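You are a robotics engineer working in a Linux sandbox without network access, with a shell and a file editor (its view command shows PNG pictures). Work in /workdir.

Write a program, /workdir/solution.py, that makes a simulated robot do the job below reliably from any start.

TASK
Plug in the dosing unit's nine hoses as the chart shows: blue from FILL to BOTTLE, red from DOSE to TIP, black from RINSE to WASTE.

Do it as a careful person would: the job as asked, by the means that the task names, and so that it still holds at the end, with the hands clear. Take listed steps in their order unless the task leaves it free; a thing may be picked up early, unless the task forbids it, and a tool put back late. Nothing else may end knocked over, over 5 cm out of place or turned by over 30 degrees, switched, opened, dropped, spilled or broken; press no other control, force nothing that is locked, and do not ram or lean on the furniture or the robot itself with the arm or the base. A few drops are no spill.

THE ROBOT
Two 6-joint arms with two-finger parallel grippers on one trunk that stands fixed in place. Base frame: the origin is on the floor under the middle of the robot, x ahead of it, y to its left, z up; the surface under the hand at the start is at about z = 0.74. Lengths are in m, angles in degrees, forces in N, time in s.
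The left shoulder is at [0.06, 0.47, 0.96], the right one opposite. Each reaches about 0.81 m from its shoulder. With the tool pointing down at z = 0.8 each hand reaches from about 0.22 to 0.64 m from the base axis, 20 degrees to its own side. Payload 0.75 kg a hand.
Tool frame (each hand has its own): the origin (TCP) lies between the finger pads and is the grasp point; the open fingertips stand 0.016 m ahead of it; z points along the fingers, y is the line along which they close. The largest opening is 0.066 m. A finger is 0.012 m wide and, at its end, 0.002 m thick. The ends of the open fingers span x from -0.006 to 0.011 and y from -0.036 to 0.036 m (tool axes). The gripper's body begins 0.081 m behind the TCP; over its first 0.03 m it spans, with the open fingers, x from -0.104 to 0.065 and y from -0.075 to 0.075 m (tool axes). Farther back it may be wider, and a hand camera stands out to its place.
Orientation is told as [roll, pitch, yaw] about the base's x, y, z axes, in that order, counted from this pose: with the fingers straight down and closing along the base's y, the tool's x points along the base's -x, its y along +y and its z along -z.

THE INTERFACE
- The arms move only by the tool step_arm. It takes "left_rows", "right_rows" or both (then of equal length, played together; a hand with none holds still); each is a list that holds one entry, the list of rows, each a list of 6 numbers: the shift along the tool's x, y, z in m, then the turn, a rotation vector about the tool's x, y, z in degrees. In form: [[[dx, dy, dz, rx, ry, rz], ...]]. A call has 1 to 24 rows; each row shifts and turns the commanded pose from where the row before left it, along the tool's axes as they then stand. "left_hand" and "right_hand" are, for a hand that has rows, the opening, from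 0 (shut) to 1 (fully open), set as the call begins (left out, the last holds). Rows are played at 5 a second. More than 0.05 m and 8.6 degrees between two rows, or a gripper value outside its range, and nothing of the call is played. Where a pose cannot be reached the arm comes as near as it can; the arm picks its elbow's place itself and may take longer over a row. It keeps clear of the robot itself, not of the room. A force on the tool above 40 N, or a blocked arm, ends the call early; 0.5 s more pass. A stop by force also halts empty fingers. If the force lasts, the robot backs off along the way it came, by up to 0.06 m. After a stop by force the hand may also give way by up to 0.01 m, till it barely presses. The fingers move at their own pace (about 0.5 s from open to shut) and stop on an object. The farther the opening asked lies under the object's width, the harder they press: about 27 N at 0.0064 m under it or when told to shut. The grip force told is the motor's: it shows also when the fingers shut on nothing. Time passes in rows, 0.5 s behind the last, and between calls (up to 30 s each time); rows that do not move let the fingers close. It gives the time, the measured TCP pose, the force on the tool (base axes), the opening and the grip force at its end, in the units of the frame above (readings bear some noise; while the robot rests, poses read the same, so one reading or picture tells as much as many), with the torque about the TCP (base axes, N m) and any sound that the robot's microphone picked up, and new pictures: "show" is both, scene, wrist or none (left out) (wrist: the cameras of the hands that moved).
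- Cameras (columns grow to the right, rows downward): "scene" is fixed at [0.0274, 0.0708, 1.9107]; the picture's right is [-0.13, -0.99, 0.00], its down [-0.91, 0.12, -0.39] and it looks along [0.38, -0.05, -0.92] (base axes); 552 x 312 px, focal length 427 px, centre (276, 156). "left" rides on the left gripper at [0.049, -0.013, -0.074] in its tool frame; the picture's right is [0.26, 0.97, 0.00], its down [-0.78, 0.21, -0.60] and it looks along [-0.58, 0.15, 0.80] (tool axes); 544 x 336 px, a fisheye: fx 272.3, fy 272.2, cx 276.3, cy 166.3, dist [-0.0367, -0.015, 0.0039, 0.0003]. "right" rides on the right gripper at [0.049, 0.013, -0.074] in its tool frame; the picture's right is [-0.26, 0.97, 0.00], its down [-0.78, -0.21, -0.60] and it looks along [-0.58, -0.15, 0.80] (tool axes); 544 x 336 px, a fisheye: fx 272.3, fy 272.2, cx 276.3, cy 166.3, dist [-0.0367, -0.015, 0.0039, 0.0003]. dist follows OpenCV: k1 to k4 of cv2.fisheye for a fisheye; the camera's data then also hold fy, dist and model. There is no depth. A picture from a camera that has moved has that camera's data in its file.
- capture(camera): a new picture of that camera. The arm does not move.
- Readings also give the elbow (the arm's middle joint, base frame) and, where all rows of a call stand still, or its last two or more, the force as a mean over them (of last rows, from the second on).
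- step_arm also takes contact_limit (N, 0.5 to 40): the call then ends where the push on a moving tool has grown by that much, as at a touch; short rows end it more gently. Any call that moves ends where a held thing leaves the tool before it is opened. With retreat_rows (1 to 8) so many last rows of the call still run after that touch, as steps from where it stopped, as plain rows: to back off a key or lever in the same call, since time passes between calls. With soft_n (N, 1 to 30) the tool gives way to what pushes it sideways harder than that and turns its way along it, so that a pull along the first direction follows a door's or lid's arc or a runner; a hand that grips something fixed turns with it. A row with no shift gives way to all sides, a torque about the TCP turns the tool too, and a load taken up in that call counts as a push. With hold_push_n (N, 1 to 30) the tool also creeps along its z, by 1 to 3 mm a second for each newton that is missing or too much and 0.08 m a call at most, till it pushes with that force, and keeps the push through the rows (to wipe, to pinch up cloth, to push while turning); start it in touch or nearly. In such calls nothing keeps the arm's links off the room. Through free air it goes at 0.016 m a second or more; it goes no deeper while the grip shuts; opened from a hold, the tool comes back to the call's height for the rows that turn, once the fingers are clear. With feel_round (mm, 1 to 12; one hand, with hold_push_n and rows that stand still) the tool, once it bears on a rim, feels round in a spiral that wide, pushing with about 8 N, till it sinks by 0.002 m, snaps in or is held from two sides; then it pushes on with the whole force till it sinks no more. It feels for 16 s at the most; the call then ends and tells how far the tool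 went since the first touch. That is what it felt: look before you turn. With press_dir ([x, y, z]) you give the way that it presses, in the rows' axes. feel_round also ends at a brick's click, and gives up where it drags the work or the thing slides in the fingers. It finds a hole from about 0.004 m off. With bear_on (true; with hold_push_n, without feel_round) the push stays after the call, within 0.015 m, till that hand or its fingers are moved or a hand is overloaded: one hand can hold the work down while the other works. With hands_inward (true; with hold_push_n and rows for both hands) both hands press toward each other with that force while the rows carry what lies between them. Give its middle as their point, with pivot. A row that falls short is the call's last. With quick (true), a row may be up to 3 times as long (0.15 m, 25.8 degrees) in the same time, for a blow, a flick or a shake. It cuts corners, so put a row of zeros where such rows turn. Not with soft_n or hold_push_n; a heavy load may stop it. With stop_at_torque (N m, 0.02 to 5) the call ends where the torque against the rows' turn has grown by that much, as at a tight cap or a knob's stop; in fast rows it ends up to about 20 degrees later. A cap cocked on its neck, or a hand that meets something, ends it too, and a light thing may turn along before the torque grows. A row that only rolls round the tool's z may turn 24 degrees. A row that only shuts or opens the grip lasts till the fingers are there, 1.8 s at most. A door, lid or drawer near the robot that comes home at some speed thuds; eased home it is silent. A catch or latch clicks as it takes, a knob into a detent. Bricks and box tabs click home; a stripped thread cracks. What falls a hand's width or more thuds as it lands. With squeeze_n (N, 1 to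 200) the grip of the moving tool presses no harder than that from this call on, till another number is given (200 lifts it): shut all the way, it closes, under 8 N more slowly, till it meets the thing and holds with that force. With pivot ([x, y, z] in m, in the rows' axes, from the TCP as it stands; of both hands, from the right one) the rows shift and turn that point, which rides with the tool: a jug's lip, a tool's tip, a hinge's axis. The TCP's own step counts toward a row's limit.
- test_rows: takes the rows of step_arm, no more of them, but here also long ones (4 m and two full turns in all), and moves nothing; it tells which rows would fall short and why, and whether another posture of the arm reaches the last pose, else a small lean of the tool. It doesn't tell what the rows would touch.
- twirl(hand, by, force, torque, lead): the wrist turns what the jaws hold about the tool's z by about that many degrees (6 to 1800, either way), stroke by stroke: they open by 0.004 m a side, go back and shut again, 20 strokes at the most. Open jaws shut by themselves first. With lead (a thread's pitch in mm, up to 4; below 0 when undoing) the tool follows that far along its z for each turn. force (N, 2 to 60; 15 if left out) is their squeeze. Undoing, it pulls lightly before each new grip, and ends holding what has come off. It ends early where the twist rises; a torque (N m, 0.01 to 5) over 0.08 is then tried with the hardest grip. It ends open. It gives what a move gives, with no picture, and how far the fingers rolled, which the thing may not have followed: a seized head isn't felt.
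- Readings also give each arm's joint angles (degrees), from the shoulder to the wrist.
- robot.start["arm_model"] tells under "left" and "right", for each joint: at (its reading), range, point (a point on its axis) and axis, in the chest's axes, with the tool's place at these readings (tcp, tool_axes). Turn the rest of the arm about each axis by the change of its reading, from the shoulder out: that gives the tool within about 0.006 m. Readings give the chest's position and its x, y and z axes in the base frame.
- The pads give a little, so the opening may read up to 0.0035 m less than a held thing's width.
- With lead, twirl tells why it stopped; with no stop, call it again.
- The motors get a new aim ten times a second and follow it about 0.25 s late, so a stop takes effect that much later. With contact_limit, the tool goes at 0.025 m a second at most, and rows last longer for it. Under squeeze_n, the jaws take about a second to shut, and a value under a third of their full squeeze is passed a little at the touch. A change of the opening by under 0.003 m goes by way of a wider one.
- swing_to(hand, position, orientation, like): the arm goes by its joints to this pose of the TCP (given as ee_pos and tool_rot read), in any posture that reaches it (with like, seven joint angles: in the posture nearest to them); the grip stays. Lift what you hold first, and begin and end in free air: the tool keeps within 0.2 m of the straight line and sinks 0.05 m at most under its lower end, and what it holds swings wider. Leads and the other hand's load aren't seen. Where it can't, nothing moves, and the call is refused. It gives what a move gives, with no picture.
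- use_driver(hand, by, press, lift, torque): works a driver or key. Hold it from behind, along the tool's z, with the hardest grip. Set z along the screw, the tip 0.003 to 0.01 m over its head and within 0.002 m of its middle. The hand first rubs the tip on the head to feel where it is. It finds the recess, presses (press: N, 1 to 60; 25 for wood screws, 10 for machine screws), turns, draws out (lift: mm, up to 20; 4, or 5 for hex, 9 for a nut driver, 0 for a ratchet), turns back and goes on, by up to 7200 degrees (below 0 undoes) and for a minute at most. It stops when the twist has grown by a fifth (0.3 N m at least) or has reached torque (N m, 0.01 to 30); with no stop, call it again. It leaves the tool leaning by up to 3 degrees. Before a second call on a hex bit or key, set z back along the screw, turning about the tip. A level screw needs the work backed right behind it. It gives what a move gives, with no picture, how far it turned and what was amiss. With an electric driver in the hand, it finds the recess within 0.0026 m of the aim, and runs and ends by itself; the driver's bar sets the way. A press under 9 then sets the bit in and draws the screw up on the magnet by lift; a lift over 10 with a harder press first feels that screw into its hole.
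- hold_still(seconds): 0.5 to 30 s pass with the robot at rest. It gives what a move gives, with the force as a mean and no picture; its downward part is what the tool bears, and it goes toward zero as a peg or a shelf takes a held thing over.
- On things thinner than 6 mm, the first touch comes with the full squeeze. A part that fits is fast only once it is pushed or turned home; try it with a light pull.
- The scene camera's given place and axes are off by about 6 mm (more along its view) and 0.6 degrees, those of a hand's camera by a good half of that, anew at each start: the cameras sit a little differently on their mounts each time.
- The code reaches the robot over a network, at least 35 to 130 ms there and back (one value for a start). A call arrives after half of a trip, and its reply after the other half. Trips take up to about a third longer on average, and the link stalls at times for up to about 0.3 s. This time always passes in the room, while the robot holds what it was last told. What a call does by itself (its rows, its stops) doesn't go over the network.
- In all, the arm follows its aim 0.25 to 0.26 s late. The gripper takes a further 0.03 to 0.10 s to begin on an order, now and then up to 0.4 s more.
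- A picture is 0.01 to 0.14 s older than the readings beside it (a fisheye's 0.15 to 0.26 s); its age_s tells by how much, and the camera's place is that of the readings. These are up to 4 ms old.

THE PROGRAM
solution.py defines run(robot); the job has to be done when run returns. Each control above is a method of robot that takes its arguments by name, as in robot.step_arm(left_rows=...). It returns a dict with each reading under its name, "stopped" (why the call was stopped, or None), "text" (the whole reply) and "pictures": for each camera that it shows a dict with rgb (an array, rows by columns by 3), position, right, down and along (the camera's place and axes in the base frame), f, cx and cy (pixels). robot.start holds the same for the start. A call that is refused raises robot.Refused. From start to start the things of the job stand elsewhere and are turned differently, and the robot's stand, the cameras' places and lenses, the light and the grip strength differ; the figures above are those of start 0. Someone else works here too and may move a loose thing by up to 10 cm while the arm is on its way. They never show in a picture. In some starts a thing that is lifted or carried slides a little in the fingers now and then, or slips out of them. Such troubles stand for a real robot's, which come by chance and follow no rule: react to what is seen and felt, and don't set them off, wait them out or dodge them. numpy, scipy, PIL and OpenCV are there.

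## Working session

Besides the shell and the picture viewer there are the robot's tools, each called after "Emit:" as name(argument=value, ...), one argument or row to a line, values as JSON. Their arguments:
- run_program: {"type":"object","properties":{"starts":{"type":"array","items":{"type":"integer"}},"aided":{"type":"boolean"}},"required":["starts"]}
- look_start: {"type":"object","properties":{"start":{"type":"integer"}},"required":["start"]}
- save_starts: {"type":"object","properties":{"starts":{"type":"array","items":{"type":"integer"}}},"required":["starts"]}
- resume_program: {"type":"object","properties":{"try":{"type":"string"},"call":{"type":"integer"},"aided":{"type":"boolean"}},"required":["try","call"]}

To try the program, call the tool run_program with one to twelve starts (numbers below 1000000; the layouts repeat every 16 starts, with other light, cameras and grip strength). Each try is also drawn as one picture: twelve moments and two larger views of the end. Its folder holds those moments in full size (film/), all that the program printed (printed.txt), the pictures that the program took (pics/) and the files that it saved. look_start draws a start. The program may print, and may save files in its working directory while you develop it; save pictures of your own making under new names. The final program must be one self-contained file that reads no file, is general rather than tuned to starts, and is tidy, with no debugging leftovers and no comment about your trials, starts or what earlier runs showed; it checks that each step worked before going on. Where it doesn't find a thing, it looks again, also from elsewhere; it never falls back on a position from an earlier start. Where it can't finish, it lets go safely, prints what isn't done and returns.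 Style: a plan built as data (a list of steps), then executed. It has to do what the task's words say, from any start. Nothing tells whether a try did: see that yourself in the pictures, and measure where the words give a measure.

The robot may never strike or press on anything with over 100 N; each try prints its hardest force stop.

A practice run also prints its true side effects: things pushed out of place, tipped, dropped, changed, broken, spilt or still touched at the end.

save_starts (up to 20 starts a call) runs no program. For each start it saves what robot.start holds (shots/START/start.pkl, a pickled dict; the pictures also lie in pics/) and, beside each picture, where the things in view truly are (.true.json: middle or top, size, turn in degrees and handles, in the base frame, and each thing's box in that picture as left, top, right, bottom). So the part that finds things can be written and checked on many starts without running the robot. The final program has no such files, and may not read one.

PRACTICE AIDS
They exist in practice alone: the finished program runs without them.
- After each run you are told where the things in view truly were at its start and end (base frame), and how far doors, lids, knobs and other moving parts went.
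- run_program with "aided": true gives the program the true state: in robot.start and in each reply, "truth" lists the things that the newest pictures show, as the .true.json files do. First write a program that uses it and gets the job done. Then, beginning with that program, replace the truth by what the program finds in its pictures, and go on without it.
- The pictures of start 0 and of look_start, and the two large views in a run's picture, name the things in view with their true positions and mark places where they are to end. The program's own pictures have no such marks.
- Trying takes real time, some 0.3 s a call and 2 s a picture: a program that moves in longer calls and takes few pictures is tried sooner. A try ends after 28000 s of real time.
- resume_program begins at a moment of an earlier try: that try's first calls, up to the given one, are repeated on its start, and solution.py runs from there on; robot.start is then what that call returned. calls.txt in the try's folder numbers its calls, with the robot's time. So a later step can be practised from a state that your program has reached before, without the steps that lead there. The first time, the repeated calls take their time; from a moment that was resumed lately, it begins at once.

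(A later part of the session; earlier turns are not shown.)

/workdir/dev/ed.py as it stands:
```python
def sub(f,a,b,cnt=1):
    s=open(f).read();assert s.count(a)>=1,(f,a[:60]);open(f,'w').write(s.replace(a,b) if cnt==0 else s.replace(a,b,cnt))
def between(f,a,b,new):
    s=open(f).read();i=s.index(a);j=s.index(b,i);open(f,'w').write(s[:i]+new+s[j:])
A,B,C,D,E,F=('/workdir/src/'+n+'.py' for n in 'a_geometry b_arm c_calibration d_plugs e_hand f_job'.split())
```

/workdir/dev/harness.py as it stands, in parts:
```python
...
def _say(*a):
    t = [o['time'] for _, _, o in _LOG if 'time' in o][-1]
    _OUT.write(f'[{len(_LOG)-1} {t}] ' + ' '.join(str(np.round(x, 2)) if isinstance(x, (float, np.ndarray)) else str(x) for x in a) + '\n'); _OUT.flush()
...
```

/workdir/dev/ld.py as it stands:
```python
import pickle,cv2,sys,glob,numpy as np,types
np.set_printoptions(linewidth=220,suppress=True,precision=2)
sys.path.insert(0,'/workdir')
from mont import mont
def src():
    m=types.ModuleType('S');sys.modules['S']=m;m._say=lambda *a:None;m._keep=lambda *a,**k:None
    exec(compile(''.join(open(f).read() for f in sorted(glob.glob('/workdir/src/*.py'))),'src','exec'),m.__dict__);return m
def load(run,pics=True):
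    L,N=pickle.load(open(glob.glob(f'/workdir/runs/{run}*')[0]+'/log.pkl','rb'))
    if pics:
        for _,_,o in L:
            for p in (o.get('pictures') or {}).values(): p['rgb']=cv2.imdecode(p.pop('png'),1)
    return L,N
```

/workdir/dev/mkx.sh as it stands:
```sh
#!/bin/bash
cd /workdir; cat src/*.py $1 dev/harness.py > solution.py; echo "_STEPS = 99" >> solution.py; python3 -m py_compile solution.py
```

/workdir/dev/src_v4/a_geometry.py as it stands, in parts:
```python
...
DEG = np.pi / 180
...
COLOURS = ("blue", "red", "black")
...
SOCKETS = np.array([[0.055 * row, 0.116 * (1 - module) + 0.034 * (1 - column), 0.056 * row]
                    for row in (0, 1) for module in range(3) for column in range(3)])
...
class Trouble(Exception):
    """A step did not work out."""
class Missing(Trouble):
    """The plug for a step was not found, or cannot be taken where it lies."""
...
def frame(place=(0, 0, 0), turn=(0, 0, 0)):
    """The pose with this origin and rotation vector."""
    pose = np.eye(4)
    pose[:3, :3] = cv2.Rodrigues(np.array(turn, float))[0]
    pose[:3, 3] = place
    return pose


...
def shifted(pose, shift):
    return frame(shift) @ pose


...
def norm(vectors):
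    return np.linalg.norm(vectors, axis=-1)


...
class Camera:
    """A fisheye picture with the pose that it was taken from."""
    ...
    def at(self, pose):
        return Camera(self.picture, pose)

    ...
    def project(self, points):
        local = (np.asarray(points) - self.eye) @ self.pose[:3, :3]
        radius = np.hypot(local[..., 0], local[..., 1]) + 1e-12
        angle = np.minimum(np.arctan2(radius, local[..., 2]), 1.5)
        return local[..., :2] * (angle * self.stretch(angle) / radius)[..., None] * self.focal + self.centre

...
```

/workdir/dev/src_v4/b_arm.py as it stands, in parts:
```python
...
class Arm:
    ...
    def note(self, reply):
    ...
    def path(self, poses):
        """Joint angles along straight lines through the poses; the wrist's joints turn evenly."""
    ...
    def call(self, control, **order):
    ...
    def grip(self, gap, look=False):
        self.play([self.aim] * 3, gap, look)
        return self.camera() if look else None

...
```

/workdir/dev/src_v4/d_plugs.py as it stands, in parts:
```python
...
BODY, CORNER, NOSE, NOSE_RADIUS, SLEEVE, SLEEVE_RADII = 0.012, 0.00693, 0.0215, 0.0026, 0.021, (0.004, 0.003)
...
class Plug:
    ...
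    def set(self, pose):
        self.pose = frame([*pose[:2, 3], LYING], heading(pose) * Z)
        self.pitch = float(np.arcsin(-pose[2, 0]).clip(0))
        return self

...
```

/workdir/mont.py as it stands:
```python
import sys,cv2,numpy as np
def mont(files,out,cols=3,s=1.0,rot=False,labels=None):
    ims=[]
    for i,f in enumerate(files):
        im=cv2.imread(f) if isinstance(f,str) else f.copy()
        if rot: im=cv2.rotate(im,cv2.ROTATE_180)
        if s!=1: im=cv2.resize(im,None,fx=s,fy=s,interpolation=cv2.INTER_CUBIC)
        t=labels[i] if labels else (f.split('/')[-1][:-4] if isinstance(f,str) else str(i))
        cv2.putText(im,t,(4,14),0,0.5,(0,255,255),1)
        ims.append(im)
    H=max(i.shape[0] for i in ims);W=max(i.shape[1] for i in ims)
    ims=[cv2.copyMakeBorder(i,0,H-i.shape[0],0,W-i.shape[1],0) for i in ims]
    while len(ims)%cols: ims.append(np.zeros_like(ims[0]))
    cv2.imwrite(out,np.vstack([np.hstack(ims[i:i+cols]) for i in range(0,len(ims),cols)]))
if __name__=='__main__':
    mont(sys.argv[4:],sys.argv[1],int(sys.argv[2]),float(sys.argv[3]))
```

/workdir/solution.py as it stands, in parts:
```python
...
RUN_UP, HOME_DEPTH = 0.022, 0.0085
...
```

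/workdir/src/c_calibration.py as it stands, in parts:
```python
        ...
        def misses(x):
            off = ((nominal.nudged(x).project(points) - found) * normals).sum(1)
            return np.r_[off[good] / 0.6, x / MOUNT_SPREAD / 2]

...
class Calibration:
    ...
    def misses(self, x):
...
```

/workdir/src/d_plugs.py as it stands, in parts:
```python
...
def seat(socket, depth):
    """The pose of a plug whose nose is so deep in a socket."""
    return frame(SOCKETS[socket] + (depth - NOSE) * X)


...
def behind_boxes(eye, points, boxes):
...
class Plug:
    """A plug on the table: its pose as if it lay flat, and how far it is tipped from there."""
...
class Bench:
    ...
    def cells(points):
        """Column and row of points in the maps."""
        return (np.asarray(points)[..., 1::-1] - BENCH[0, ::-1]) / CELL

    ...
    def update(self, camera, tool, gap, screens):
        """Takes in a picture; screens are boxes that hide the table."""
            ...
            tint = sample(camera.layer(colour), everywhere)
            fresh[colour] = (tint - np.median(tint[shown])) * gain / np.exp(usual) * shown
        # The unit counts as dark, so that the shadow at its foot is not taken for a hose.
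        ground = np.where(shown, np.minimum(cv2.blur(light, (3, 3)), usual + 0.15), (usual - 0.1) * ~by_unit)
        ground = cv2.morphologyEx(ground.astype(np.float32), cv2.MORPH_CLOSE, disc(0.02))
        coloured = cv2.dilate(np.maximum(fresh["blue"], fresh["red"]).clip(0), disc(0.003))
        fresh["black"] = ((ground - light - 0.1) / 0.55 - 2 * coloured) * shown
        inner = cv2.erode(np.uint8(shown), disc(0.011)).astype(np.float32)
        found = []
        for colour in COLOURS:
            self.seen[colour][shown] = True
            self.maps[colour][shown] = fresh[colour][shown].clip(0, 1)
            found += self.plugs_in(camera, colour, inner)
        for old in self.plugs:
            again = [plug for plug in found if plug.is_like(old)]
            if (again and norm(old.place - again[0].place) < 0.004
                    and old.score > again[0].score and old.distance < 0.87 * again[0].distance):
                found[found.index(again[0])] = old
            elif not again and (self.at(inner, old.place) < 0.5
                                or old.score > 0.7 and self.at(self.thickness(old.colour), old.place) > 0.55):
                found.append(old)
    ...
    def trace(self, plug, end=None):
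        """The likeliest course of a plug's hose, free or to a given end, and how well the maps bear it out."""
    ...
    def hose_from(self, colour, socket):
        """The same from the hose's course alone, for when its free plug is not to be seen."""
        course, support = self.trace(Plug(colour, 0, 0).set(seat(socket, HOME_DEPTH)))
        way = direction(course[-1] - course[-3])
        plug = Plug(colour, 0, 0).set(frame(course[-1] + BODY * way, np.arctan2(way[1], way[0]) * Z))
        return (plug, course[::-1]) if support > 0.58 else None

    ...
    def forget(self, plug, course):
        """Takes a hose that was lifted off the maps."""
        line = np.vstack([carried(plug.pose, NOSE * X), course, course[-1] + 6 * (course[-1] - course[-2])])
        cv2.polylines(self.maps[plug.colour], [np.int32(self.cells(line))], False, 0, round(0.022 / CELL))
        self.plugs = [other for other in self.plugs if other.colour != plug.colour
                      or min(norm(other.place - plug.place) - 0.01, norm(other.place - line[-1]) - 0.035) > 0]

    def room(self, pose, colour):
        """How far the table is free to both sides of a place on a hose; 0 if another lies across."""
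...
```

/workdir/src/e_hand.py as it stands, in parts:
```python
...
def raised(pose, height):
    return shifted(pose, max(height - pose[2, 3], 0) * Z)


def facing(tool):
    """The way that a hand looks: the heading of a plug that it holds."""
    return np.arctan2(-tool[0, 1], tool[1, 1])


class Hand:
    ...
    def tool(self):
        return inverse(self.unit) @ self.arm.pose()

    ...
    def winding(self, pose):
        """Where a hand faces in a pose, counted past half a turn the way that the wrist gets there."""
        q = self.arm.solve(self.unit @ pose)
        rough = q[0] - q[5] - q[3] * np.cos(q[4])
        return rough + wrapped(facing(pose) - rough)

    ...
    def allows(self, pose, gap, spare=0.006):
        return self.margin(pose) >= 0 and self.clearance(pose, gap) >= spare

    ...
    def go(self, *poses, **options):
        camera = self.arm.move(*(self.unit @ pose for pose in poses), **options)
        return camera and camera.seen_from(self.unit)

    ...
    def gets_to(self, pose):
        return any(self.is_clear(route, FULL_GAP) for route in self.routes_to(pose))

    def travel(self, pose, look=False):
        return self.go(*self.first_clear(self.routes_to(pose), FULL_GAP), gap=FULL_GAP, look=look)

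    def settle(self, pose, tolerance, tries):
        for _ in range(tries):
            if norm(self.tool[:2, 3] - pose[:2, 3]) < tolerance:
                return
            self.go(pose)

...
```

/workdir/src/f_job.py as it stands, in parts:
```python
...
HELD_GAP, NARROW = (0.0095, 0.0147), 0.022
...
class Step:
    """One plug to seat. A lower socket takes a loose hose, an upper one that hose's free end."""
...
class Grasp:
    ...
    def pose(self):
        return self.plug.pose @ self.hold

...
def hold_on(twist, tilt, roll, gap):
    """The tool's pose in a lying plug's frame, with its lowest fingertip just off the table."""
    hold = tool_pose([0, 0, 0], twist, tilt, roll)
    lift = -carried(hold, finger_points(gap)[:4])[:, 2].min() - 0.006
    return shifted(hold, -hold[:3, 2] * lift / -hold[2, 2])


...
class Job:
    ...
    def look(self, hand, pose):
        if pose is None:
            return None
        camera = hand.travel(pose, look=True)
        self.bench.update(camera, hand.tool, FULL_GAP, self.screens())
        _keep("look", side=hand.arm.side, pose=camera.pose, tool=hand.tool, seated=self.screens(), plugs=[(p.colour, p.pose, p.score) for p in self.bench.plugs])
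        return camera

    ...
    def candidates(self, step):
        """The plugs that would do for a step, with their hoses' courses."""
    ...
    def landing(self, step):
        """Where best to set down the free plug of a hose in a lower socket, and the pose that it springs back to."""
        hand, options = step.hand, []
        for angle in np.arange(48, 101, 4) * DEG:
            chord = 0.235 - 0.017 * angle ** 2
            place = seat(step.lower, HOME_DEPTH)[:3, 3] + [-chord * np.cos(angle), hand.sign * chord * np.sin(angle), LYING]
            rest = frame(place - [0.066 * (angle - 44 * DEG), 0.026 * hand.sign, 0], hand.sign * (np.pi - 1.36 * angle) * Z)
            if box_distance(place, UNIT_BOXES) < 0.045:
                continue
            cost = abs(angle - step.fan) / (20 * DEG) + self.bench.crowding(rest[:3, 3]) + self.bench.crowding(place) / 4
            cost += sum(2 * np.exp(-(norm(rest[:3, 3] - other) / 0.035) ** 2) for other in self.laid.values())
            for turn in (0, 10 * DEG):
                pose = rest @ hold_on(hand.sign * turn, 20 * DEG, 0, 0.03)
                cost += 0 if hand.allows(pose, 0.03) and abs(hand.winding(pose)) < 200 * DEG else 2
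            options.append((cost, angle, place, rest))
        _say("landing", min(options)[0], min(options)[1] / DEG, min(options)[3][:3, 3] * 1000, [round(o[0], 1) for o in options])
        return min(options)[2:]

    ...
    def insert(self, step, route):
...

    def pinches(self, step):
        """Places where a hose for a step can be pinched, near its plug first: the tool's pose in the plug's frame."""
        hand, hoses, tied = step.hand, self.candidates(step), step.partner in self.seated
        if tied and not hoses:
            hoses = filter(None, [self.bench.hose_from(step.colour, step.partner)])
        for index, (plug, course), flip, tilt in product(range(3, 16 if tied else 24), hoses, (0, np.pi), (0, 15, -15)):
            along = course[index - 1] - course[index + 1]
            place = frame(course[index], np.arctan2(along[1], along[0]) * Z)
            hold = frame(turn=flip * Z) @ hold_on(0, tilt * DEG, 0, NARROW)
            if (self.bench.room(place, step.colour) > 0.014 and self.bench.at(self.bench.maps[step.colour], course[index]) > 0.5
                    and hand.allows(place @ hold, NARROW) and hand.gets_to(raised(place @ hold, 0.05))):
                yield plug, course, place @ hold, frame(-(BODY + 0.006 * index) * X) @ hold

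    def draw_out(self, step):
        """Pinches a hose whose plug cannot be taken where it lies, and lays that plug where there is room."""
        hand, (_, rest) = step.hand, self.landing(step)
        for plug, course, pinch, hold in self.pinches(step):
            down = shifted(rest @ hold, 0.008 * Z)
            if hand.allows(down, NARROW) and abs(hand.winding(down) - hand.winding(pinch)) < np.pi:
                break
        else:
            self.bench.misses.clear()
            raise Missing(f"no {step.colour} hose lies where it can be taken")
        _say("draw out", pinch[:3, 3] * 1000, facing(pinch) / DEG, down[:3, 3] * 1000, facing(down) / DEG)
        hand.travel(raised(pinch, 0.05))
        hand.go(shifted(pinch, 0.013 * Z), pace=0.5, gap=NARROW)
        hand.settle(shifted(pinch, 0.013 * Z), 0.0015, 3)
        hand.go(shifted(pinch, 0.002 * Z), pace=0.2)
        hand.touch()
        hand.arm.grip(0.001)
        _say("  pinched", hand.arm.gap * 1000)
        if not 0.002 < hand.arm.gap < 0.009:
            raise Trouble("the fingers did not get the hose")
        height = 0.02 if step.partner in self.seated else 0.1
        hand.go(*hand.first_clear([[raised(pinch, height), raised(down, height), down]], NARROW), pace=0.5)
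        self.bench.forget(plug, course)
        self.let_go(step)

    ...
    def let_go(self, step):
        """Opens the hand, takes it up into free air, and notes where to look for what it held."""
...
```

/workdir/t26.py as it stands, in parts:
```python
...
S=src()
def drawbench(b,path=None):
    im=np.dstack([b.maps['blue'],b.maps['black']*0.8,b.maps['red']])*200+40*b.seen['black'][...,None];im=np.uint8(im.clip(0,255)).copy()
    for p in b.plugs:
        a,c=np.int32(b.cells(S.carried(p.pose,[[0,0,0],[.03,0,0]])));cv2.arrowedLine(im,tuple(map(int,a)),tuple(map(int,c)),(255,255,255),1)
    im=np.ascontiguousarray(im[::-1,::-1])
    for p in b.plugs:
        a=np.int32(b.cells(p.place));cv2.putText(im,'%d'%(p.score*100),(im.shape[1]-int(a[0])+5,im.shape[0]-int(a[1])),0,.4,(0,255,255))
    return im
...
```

```bash
cd /workdir && cat > dev/state.py <<'E'
from ld import *
import re
def job_at(S,run,upto,side):
    """A Job with the bench replayed up to a call."""
    L,N=load(run)
    class R: start=L[0][2]
    job=S.Job(R); dbg=open(glob.glob(f'/workdir/runs/{run}*')[0]+'/dbg.txt').read()
    hand=job.hands[side=='right']
    last=[(c,k) for kind,c,k in N if kind=='look' and c<=upto and k['side']==side][-1]
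    lead=[(c,k) for kind,c,k in N if kind=='lead' and c==last[0]][-1][1]
    hand.arm.note(L[last[0]][2]); hand.arm.offsets=lead['q']-hand.arm.reading
    job.calibration.unit=hand.arm.pose()@np.linalg.inv(last[1]['tool'])
    hand.arm.mount=np.linalg.inv(last[1]['tool'])@last[1]['pose']
    for kind,c,k in N:
        if kind=='look' and c<=upto: job.bench.update(S.Camera(dict(L[c][2]['pictures'][k['side']]),k['pose']),k['tool'],0.066,k['seated'])
    return job,hand,L,N
E
cat > t46.py <<'E'
import sys;sys.path.insert(0,'dev')
from state import *
from t26 import drawbench,S
job,hand,L,N=job_at(S,'019_start28',734,'left')
job.seated={1:'blue'}; job.partners={1:9,9:1}
step=S.Step(hand,'blue',9,1,70*S.DEG)
S._say=print
print(job.candidates(step)); h=job.bench.hose_from('blue',1); print(h and h[0].place)
_,rest=job.landing(step)
for plug,course,pinch,hold in job.pinches(step):
    down=S.shifted(rest@hold,0.008*S.Z)
    print(pinch[:3,3]*1000,round(S.facing(pinch)/S.DEG),hold[0,3],down[:3,3]*1000,hand.allows(down,S.NARROW),round(hand.winding(down)/S.DEG),round(hand.winding(pinch)/S.DEG),'slack',0.219+hold[0,3]-S.norm(down[:3,3]-S.SOCKETS[1]+0.034*S.X))
im=drawbench(job.bench)
for p in h[1]:
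    a=np.int32(job.bench.cells(p)); cv2.circle(im,(im.shape[1]-1-int(a[0]),im.shape[0]-1-int(a[1])),1,(255,255,255))
cv2.imwrite('v/a.png',cv2.resize(im,None,fx=1.6,fy=1.6))
E
python3 t46.py | cut -c1-200 | sed 's/np.float64//g'
```

```text
[]
None
landing 0.3078102798600875 72.0 [-109.58  287.97  -28.  ] [(5.3), (5.1), (2.9), (0.8), (0.5), (0.3), (0.3), (0.5), np.flTraceback (most recent call last):
  File "/workdir/t46.py", line 14, in <module>
    for p in h[1]:
             ~^^^
TypeError: 'NoneType' object is not subscriptable
```

View /workdir/v/a.png

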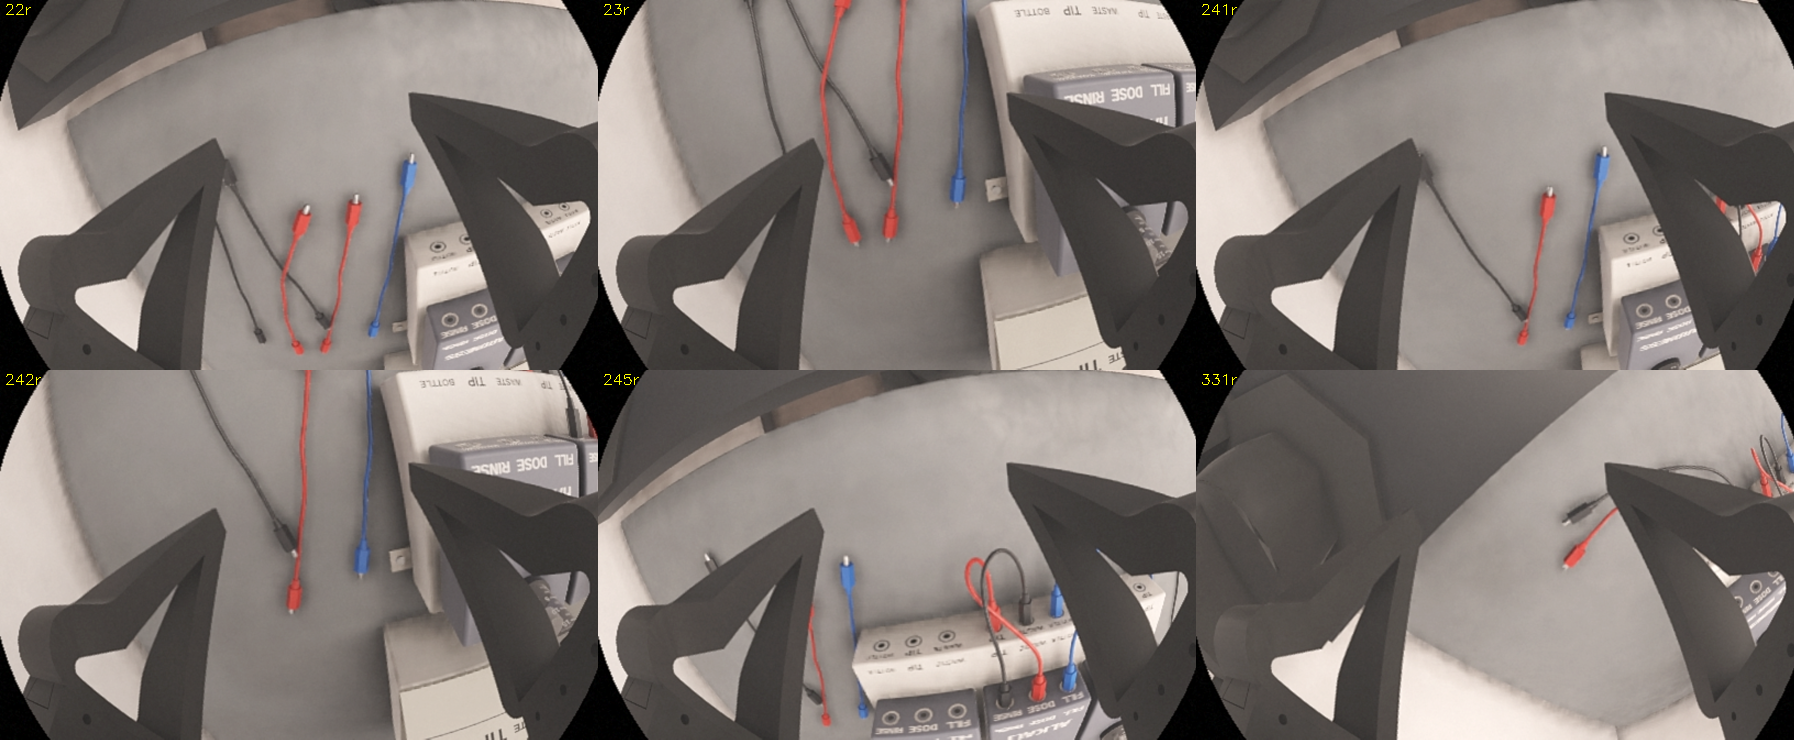

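```bash
cd /workdir && sed -i 's/pose = rest @ hold_on(hand.sign \* turn, 20 \* DEG, 0, 0.03)/pose = rest @ hold_on(-hand.sign * turn, 20 * DEG, 0, 0.03)/; s/for turn in (0, 10 \* DEG):/for turn in (0, 12 * DEG):/; s/cost += 0 if hand.allows(pose, 0.03) and abs(hand.winding(pose)) < 200 \* DEG else 2/cost += 0 if hand.allows(pose, 0.03) and abs(hand.winding(pose)) < 200 * DEG else 1/' src/f_job.py && sed -i "s/^for p in h\[1\]:/c,sup=job.bench.trace(S.Plug('blue',0,0).set(S.seat(1,S.HOME_DEPTH))); print(sup, job.bench.at(job.bench.maps['blue'],c))\nfor p in c:/" t46.py && python3 t46.py | sed 's/np.float64//g' | cut -c1-250
```

```text
[]
None
landing 0.3078102798600875 72.0 [-109.58  287.97  -28.  ] [(3.3), (2.1), (0.9), (0.8), (0.5), (0.3), (0.3), (0.5), (0.6), (0.8), (1.0), (1.2), (1.4), (1.6)]
0.3143295347690582 [0.   0.   0.99 1.   0.93 0.82 0.57 0.66 0.87 0.91 0.84 0.78 0.45 0.07 0.   0.   0.   0.   0.01 0.02 0.03 0.02 0.01 0.   0.03 0.02 0.05 0.05 0.05 0.02 0.06 0.04 0.06 0.04 0.04]
```

View /workdir/v/a.png

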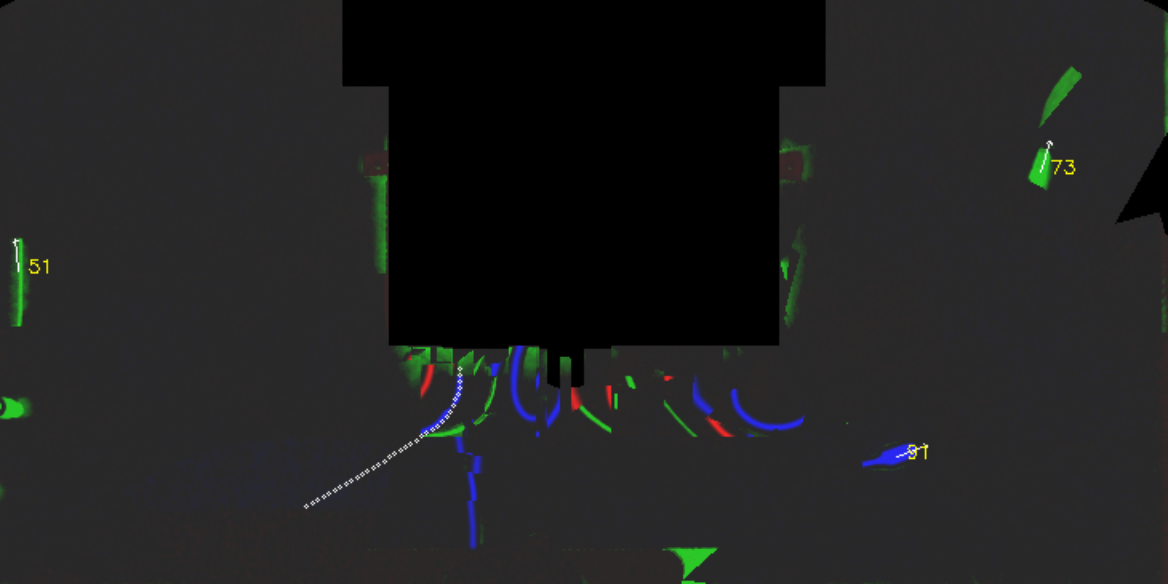

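```bash
cd /workdir && cat > e1.py <<'E'
import sys; sys.path.insert(0,'dev')
from ed import *
sub(D,'''        found = []
        for colour in COLOURS:
            self.seen[colour][shown] = True
            self.maps[colour][shown] = fresh[colour][shown].clip(0, 1)
''','''        found, covered = [], behind_boxes(10 * Z, self.points, screens) & ~shown
        for colour in COLOURS:
            self.seen[colour][shown], self.seen[colour][covered] = True, False
            self.maps[colour][shown], self.maps[colour][covered] = fresh[colour][shown].clip(0, 1), 0
''')
between(F,'''    def pinches(self, step):''','''        hand.settle(shifted(pinch, 0.013 * Z), 0.0015, 3)''','''    def pinch_for(self, step, rest):
        """A place, near its plug if possible, to pinch a hose for a step: the hose, and poses to take and leave it."""
        hand, hoses, tied = step.hand, self.candidates(step), step.partner in self.seated
        if tied and not hoses:
            hoses = filter(None, [self.bench.hose_from(step.colour, step.partner)])
        for index, (plug, course), flip, tilt in product(range(3, 16 if tied else 24), hoses, (0, np.pi), (0, 15, -15)):
            along = course[index - 1] - course[index + 1]
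            place = frame(course[index], np.arctan2(along[1], along[0]) * Z)
            hold = frame(turn=flip * Z) @ hold_on(0, tilt * DEG, 0, NARROW)
            pinch, down = place @ hold, rest @ frame([-BODY - 0.006 * index, 0, 0.008]) @ hold
            if (self.bench.room(place, step.colour) > 0.014 and self.bench.at(self.bench.maps[step.colour], course[index]) > 0.5
                    and hand.allows(pinch, NARROW) and hand.allows(down, NARROW)
                    and abs(hand.winding(down) - hand.winding(pinch)) < np.pi and hand.gets_to(raised(pinch, 0.035))):
                return (plug, course), pinch, down
        self.bench.misses.clear()
        raise Missing(f"no {step.colour} hose lies where it can be taken")

    def draw_out(self, step):
        """Pinches a hose whose plug cannot be taken where it lies, and lays that plug where there is room."""
        hand, (_, rest) = step.hand, self.landing(step)
        hose, pinch, down = self.pinch_for(step, rest)
        for _ in range(3):
            self.look(hand, raised(pinch, 0.035))
            hose, pinch, down = self.pinch_for(step, rest)
            if norm(pinch[:2, 3] - hand.tool[:2, 3]) < 0.025:
                break
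        _say("draw out", pinch[:3, 3] * 1000, facing(pinch) / DEG, down[:3, 3] * 1000, facing(down) / DEG)
        hand.travel(raised(pinch, 0.035))
        hand.go(shifted(pinch, 0.013 * Z), pace=0.5, gap=NARROW)
''')
sub(F,'''        self.bench.forget(plug, course)
        self.let_go(step)''','''        self.bench.forget(*hose)
        self.let_go(step)''')
E
python3 e1.py; python3 dev/names.py; cat > t46.py <<'E'
import sys;sys.path.insert(0,'dev')
from state import *
from t26 import drawbench,S
job,hand,L,N=job_at(S,'019_start28',734,'left')
job.seated={1:'blue'}; job.partners={1:9,9:1}
step=S.Step(hand,'blue',9,1,70*S.DEG)
c,sup=job.bench.trace(S.Plug('blue',0,0).set(S.seat(1,S.HOME_DEPTH))); print(sup, job.bench.at(job.bench.maps['blue'],c))
_,rest=job.landing(step)
hose,pinch,down=job.pinch_for(step,rest)
print(pinch[:3,3]*1000,S.facing(pinch)/S.DEG,pinch[:3,2],down[:3,3]*1000,S.facing(down)/S.DEG)
cam=S.Camera(L[0][2]['pictures']['left'],S.raised(pinch,0.035)@hand.arm.mount); print(cam.project([pinch[:3,3]*[1,1,0]+[0,0,-0.03]]))
for a in np.arange(48,101,8)*S.DEG:
    chord=0.235-0.017*a*a; p=np.array([-0.013-chord*np.cos(a)-0.066*(a-44*S.DEG),chord*np.sin(a)-0.026,-0.028]); h=np.pi-1.36*a
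    print(round(a/S.DEG),[round(1000*(0.219-d-S.norm(p-d*np.array([np.cos(h),np.sin(h),0])+0.034*S.X))) for d in (0,.03,.06,.08,.102)])
E
python3 t46.py
```

```text
undefined {} {}
unused []
0.5736048221588135 [0.   0.   0.   0.   0.   0.   0.   0.   0.   0.   0.   0.   0.   0.   0.19 0.44 0.52 0.46 0.89 0.98 0.86 0.67 0.83 0.79 0.78 0.8  0.77 0.78 0.73 0.   0.   0.   0.   0.   0.  ]Traceback (most recent call last):
  File "/workdir/t46.py", line 9, in <module>
    hose,pinch,down=job.pinch_for(step,rest)
                    ~~~~~~~~~~~~~^^^^^^^^^^^
  File "src", line 1617, in pinch_for
S.Missing: no blue hose lies where it can be taken
```

```bash
cd /workdir && cat > e1.py <<'E'
import sys; sys.path.insert(0,'dev')
from ed import *
sub(D,'''        course, support = self.trace(Plug(colour, 0, 0).set(seat(socket, HOME_DEPTH)))
''','''        course, _ = self.trace(Plug(colour, 0, 0).set(seat(socket, HOME_DEPTH)))
''')
sub(D,'return (plug, course[::-1]) if support > 0.58 else None','return plug, course[::-1]')
sub(F,'hoses = filter(None, [self.bench.hose_from(step.colour, step.partner)])','hoses = [self.bench.hose_from(step.colour, step.partner)]')
sub(F,'''            if (self.bench.room(place, step.colour) > 0.014 and self.bench.at(self.bench.maps[step.colour], course[index]) > 0.5
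''','''            shown = self.bench.at(self.bench.maps[step.colour], course[index - 2:index + 5]).mean()
            if (shown > 0.55 and self.bench.room(place, step.colour) > 0.014
''')
E
python3 e1.py; python3 t46.py
```

```text
0.5736048221588135 [0.   0.   0.   0.   0.   0.   0.   0.   0.   0.   0.   0.   0.   0.   0.19 0.44 0.52 0.46 0.89 0.98 0.86 0.67 0.83 0.79 0.78 0.8  0.77 0.78 0.73 0.   0.   0.   0.   0.   0.  ]
[-182.85  103.97  -16.99] 3.0000000000000173 [-0.26 -0.01 -0.97] [-117.42  231.56   -8.99] -97.92000000000002
[[264.06 117.41]]
48 [24, 22, 19, 16, 11]
56 [24, 21, 16, 12, 7]
64 [25, 21, 15, 10, 3]
72 [29, 24, 16, 9, -1]
80 [35, 28, 18, 9, -3]
88 [44, 35, 22, 11, -5]
96 [55, 43, 27, 13, -5]
```

```bash
cd /workdir && sed -i 's/range(3, 16 if tied else 24)/range(3, 12 if tied else 24)/' src/f_job.py && cat > dev/x6.py <<'E'


# ==== experiment: let go of the plug once in some steps, to exercise the recovery
_insert = Job.insert
_dropped = {}
def _insert_drop(self, step, route):
    n = len(_dropped)
    if step.socket in _dropped or (not step.upper and not _LOOSE):
        return _insert(self, step, route)
    hand = step.hand
    phase = _dropped[step.socket] = (sum(k > 8 for k in _dropped) if step.upper else sum(k < 9 for k in _dropped)) % 4
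    if phase == 3:
        hand.go(*route, shifted(route[-1], 0.014 * X), pace=0.6)
    else:
        cut = [1, 2, len(route)][phase]
        hand.go(*route[:cut], pace=0.6)
    _say("DROP", phase, hand.tool[:3, 3] * 1000)
    hand.arm.grip(0.02)
    hand.arm.grip(0.0)
    raise Trouble("forced drop")
Job.insert = _insert_drop
_LOOSE = False
E
dev/mkx.sh dev/x6.py
```

```text
(no output)
```

Emit:
run_program(
  starts=[0,1],
)

```text
start 0: the program ran to its end; ended at 2198 s after 982 calls; force stops 0; side effects: none; picture: runs/020_start0/film.png
truly, at the start (base frame, m): blue hose middle [0.473, 0.152, 0.743]; blue hose plug middle [0.358, 0.118, 0.746], turned -178.0 degrees; blue hose plug middle [0.589, 0.186, 0.746], turned -144.0 degrees; blue hose middle [0.474, -0.379, 0.743]; blue hose plug middle [0.358, -0.349, 0.746], turned 132.0 degrees; blue hose plug middle [0.589, -0.415, 0.746], turned 164.0 degrees; blue hose middle [0.488, 0.309, 0.744]; blue hose plug middle [0.37, 0.285, 0.746], turned -137.0 degrees; blue hose plug middle [0.607, 0.322, 0.746], turned 175.0 degrees; red hose middle [0.355, -0.51, 0.743]; red hose plug middle [0.236, -0.531, 0.746], turned -177.0 degrees; red hose plug middle [0.473, -0.49, 0.746], turned -159.0 degrees; red hose middle [0.493, 0.313, 0.743]; red hose plug middle [0.396, 0.384, 0.746], turned 147.0 degrees; red hose plug middle [0.588, 0.239, 0.746], turned 163.0 degrees; red hose middle [0.457, -0.31, 0.743]
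truly, at the end (base frame, m): blue hose middle [0.38, 0.069, 0.794]; blue hose plug middle [0.468, 0.075, 0.831], turned 93.0 degrees; blue hose plug middle [0.413, 0.041, 0.775], turned -29.0 degrees; blue hose middle [0.368, -0.254, 0.789]; blue hose plug middle [0.413, -0.225, 0.775], turned 118.0 degrees; blue hose plug middle [0.449, -0.246, 0.809], turned -157.0 degrees; blue hose middle [0.381, -0.028, 0.795]; blue hose plug middle [0.413, -0.041, 0.776], turned 96.0 degrees; blue hose plug middle [0.468, -0.041, 0.831], turned -84.0 degrees; red hose middle [0.382, -0.206, 0.797]; red hose plug middle [0.468, -0.191, 0.831], turned -94.0 degrees; red hose plug middle [0.413, -0.191, 0.776], turned 58.0 degrees; red hose middle [0.387, 0.074, 0.798]; red hose plug middle [0.468, 0.041, 0.831], turned 91.0 degrees; red hose plug middle [0.413, 0.075, 0.776], turned 42.0 degrees; red hose middle [0.384, -0.108, 0.801]
blue hose into ALKALI FILL: forced drop
blue hose into ALKALI FILL: no blue plug lies where it can be taken
blue hose into ALKALI FILL: no blue plug lies where it can be taken
red hose into ALKALI DOSE: forced drop
black hose into ALKALI RINSE: forced drop
blue hose into HARDNESS FILL: forced drop
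blue hose into HARDNESS FILL: no blue plug lies where it can be taken
red hose into HARDNESS DOSE: forced drop
black hose into HARDNESS RINSE: forced drop
blue hose into HARDNESS FILL: the plug is no longer where it lay
blue hose into HARDNESS FILL: no blue plug lies where it can be taken
blue hose into HARDNESS FILL: no blue hose lies where it can be taken
black hose into ACID RINSE: forced drop
red hose into ACID DOSE: forced drop
blue hose into ACID FILL: forced drop
blue hose into HARDNESS FILL: no blue plug lies where it can be taken
blue hose into HARDNESS FILL: no blue plug lies where it can be taken
blue hose into HARDNESS FILL: no blue hose lies where it can be taken
blue hose into HARDNESS FILL: no blue plug lies where it can be taken
blue hose into HARDNESS FILL: no blue plug lies where it can be taken
blue hose into HARDNESS FILL: no blue hose lies where it can be taken
Not done: blue hose into HARDNESS FILL

start 1: the program ran to its end; ended at 1366 s after 795 calls; force stops 0; side effects: none; picture: runs/020_start1/film.png
truly, at the start (base frame, m): blue hose middle [0.352, 0.137, 0.743]; blue hose plug middle [0.233, 0.118, 0.746], turned 174.0 degrees; blue hose plug middle [0.471, 0.155, 0.746], turned -152.0 degrees; blue hose middle [0.495, -0.36, 0.743]; blue hose plug middle [0.378, -0.335, 0.746], turned 153.0 degrees; blue hose plug middle [0.613, -0.386, 0.746], turned -173.0 degrees; blue hose middle [0.49, 0.366, 0.743]; blue hose plug middle [0.371, 0.35, 0.746], turned 173.0 degrees; blue hose plug middle [0.609, 0.382, 0.746], turned -153.0 degrees; red hose middle [0.437, -0.487, 0.743]; red hose plug middle [0.317, -0.489, 0.746], turned 174.0 degrees; red hose plug middle [0.557, -0.485, 0.746], turned -168.0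 degrees; red hose middle [0.367, 0.28, 0.743]; red hose plug middle [0.247, 0.288, 0.746], turned 170.0 degrees; red hose plug middle [0.487, 0.273, 0.746], turned -173.0 degrees; red hose middle [0.405, -0.303, 0.743]
truly, at the end (base frame, m): blue hose middle [0.384, 0.077, 0.798]; blue hose plug middle [0.468, 0.075, 0.831], turned 92.0 degrees; blue hose plug middle [0.413, 0.041, 0.776], turned 88.0 degrees; blue hose middle [0.384, -0.185, 0.815]; blue hose plug middle [0.413, -0.225, 0.776], turned -82.0 degrees; blue hose plug middle [0.468, -0.157, 0.832], turned 90.0 degrees; blue hose middle [0.384, -0.026, 0.793]; blue hose plug middle [0.413, -0.041, 0.775], turned 104.0 degrees; blue hose plug middle [0.468, -0.041, 0.832], turned -91.0 degrees; red hose middle [0.386, -0.107, 0.8]; red hose plug middle [0.468, -0.075, 0.832], turned -91.0 degrees; red hose plug middle [0.413, -0.109, 0.775], turned 50.0 degrees; red hose middle [0.384, 0.072, 0.8]; red hose plug middle [0.468, 0.041, 0.831], turned 91.0 degrees; red hose plug middle [0.413, 0.075, 0.776], turned 75.0 degrees; red hose middle [0.38, -0.202, 0.798]
blue hose into ALKALI FILL: forced drop
red hose into ALKALI DOSE: forced drop
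black hose into ALKALI RINSE: forced drop
blue hose into HARDNESS FILL: forced drop
red hose into HARDNESS DOSE: forced drop
black hose into HARDNESS RINSE: forced drop
black hose into ACID RINSE: forced drop
red hose into ACID DOSE: forced drop
blue hose into ACID FILL: forced drop
All nine hoses are plugged in.
```

```bash
cd /workdir; for r in 020_start0 020_start1; do echo "## $r"; grep -E "DROP|TROUBLE|draw out|pinched|hover|=====" runs/$r/dbg.txt | grep -v forced | awk '/DROP/{p=3} p>0{print; p--}' | cut -c1-110; done; python3 - <<'E'
import sys;sys.path.insert(0,'dev')
from ld import *
L,N=load('020_start0',False)
print([c for k,c,d in N if k=='look' and 380<c<640],[c for k,c,d in N if k=='inspect'])
E
```

```text
## 020_start0
[82 194.2] DROP 0 [-72.09 170.21  63.91]
[109 290.3] TROUBLE no blue plug lies where it can be taken
[109 290.3] ===== blue hose into ALKALI FILL left
[261 597.5] DROP 1 [-45.56 -49.85  95.63]
[268 607.8] hover [-129.84 -192.66  -28.  ] -89.42 pitch 0.91 cost 0.1 gap 32.0
[298 652.8] ===== black hose into ALKALI RINSE right
[310 677.6] DROP 2 [  1.54 -37.48  62.62]
[318 694.1] hover [-188.65 -119.95  -28.  ] -119.05 pitch 0.0 cost 1.83 gap 22.0
[351 740.2] ===== blue hose into HARDNESS BOTTLE right
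[469 948.3] DROP 3 [ 22.34 -82.91  65.5 ]
[494 1033.7] TROUBLE no blue plug lies where it can be taken
[494 1033.7] ===== red hose into HARDNESS DOSE right
[506 1054.7] DROP 0 [ -73.03 -248.66   60.7 ]
[513 1066.0] hover [-102.44 -287.69  -28.  ] -81.69 pitch 0.56 cost 0.03 gap 32.0
[539 1106.8] ===== black hose into HARDNESS RINSE right
[550 1131.4] DROP 1 [ -48.51 -198.08   99.77]
[557 1141.6] hover [ -88.7  -244.72  -28.  ] -69.71 pitch 0.0 cost 0.08 gap 32.0
[589 1186.6] ===== blue hose into HARDNESS FILL right
[754 1568.8] DROP 2 [ 8.08 83.32 67.29]
[761 1579.0] hover [-71.21 229.11 -28.  ] 67.71 pitch 0.54 cost 2.06 gap 22.0
[791 1622.7] ===== red hose into ACID DOSE left
[799 1642.6] DROP 3 [ 23.69 119.33  61.79]
[806 1652.9] hover [-51.66 304.37 -28.  ] 59.54 pitch 0.64 cost 0.07 gap 32.0
[837 1695.7] ===== blue hose into ACID FILL left
[849 1717.7] DROP 0 [-67.79 252.29  62.83]
[856 1728.8] hover [-93.1  296.13 -28.  ] 84.0 pitch 0.66 cost 0.04 gap 32.0
[889 1785.5] ===== blue hose into HARDNESS FILL right
## 020_start1
[70 171.0] DROP 0 [-64.83 173.05  61.22]
[77 183.1] hover [-79.46 201.81 -28.  ] 68.15 pitch 0.0 cost 1.22 gap 22.0
[107 229.8] ===== red hose into ALKALI TIP right
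[186 363.2] DROP 1 [-42.67 -49.65  96.76]
[193 373.8] hover [ -82.7 -194.1  -28. ] -64.83 pitch 0.66 cost 0.81 gap 22.0
[221 416.1] ===== black hose into ALKALI RINSE right
[232 439.4] DROP 2 [  2.93 -34.39  64.69]
[241 458.0] hover [-169.16 -132.53  -28.  ] -108.17 pitch 0.1 cost 1.63 gap 22.0
[272 502.4] ===== blue hose into HARDNESS BOTTLE right
[390 695.0] DROP 3 [ 17.94 -85.85  63.15]
[397 705.4] hover [ -85.71 -303.62  -28.  ] -63.57 pitch 0.46 cost 0.08 gap 32.0
[427 749.3] ===== red hose into HARDNESS DOSE right
[438 771.0] DROP 0 [ -67.03 -249.38   62.21]
[445 782.4] hover [-100.92 -279.03  -28.  ] -78.96 pitch 0.0 cost 1.37 gap 22.0
[476 826.7] ===== black hose into HARDNESS RINSE right
[491 856.1] DROP 1 [ -50.86 -198.6    92.79]
[498 866.6] hover [ -51.29 -260.67  -28.  ] -56.74 pitch 0.06 cost 0.21 gap 32.0
[530 915.8] ===== red hose into ACID TIP left
[647 1129.8] DROP 2 [10.77 75.07 74.28]
[654 1140.1] hover [-28.86 223.43 -28.  ] 38.16 pitch 0.07 cost 0.4 gap 32.0
[687 1187.8] ===== red hose into ACID DOSE left
[696 1210.8] DROP 3 [ 21.89 116.64  60.13]
[703 1222.6] hover [-15.46 287.19 -28.  ] 32.93 pitch 0.0 cost 1.72 gap 22.0
[735 1267.5] ===== blue hose into ACID FILL left
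[749 1289.8] DROP 0 [-65.62 255.85  57.35]
[756 1300.8] hover [-52.24 299.19 -28.  ] 61.72 pitch 0.12 cost 0.06 gap 32.0
[387, 423, 458, 459, 476, 477, 478, 479, 482, 483, 485, 486, 487, 488, 489, 490, 491, 492, 493, 494, 495, 513, 514, 541, 557, 558, 590, 591, 593, 594, 597, 599, 605, 606, 607, 608, 611, 612, 614, 615, 616, 617, 618, 619, 621, 623, 624, 625, 626, 627, 629] [886, 887, 889, 930, 931, 933, 978, 979, 981]
```

```bash
cd /workdir; ls; wc -l src/*; cat dev/mk.sh; cat dev/harness.py
```

```text
__pycache__
dev
e1.py
mont.py
ov.sh
pics
runs
sh.py
shots
shp.py
solution.py
src
start0
t0.py
t1.py
t10.py
t11.py
t12.py
t13.py
t14.py
t15.py
t16.py
t17.py
t18.py
t19.py
t2.py
t20.py
t21.py
t22.py
t23.py
t24.py
t25.py
t26.py
t27.py
t28.py
t29.py
t3.py
t30.py
t31.py
t32.py
t33.py
t34.py
t35.py
t36.py
t4.py
t40.py
t41.py
t42.py
t43.py
t44.py
t45.py
t46.py
t5.py
t6.py
t7.py
t8.py
t9.py
v
  221 src/a_geometry.py
  206 src/b_arm.py
  179 src/c_calibration.py
  339 src/d_plugs.py
  180 src/e_hand.py
  629 src/f_job.py
 1754 total
#!/bin/bash
cd /workdir; cat src/*.py dev/harness.py > solution.py; echo "_STEPS = ${1:-99}" >> solution.py; python3 -m py_compile solution.py


# ==== development harness
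import pickle as _pickle, time as _time, traceback as _tb, os as _os
np.set_printoptions(linewidth=220, suppress=True, precision=2)
_LOG = []; _NOTES = []
class _Logged:
    def __init__(s, robot):
        s._r = robot; s.start = robot.start; s.Refused = robot.Refused; _LOG.append(('start', {}, robot.start))
    def __getattr__(s, name):
        def call(**k):
            o = getattr(s._r, name)(**k); _LOG.append((name, k, o)); return o
        return call
def _say(*a):
    t = [o['time'] for _, _, o in _LOG if 'time' in o][-1]
    _OUT.write(f'[{len(_LOG)-1} {t}] ' + ' '.join(str(np.round(x, 2)) if isinstance(x, (float, np.ndarray)) else str(x) for x in a) + '\n'); _OUT.flush()
def _keep(kind, **k): _NOTES.append((kind, len(_LOG) - 1, k))
_run = run
def run(robot):
    global _OUT
    _OUT = open('dbg.txt', 'w'); t = _time.time()
    try: _run(_Logged(robot))
    except BaseException:
        _OUT.write(_tb.format_exc()); raise
    finally:
        _say('wall', _time.time() - t, 'cpu', _time.process_time())
        for _, _, o in _LOG:
            for p in (o.get('pictures') or {}).values():
                if 'rgb' in p: p['png'] = cv2.imencode('.png', p.pop('rgb'))[1]
        _pickle.dump((_LOG, _NOTES), open('log.pkl', 'wb'))
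```

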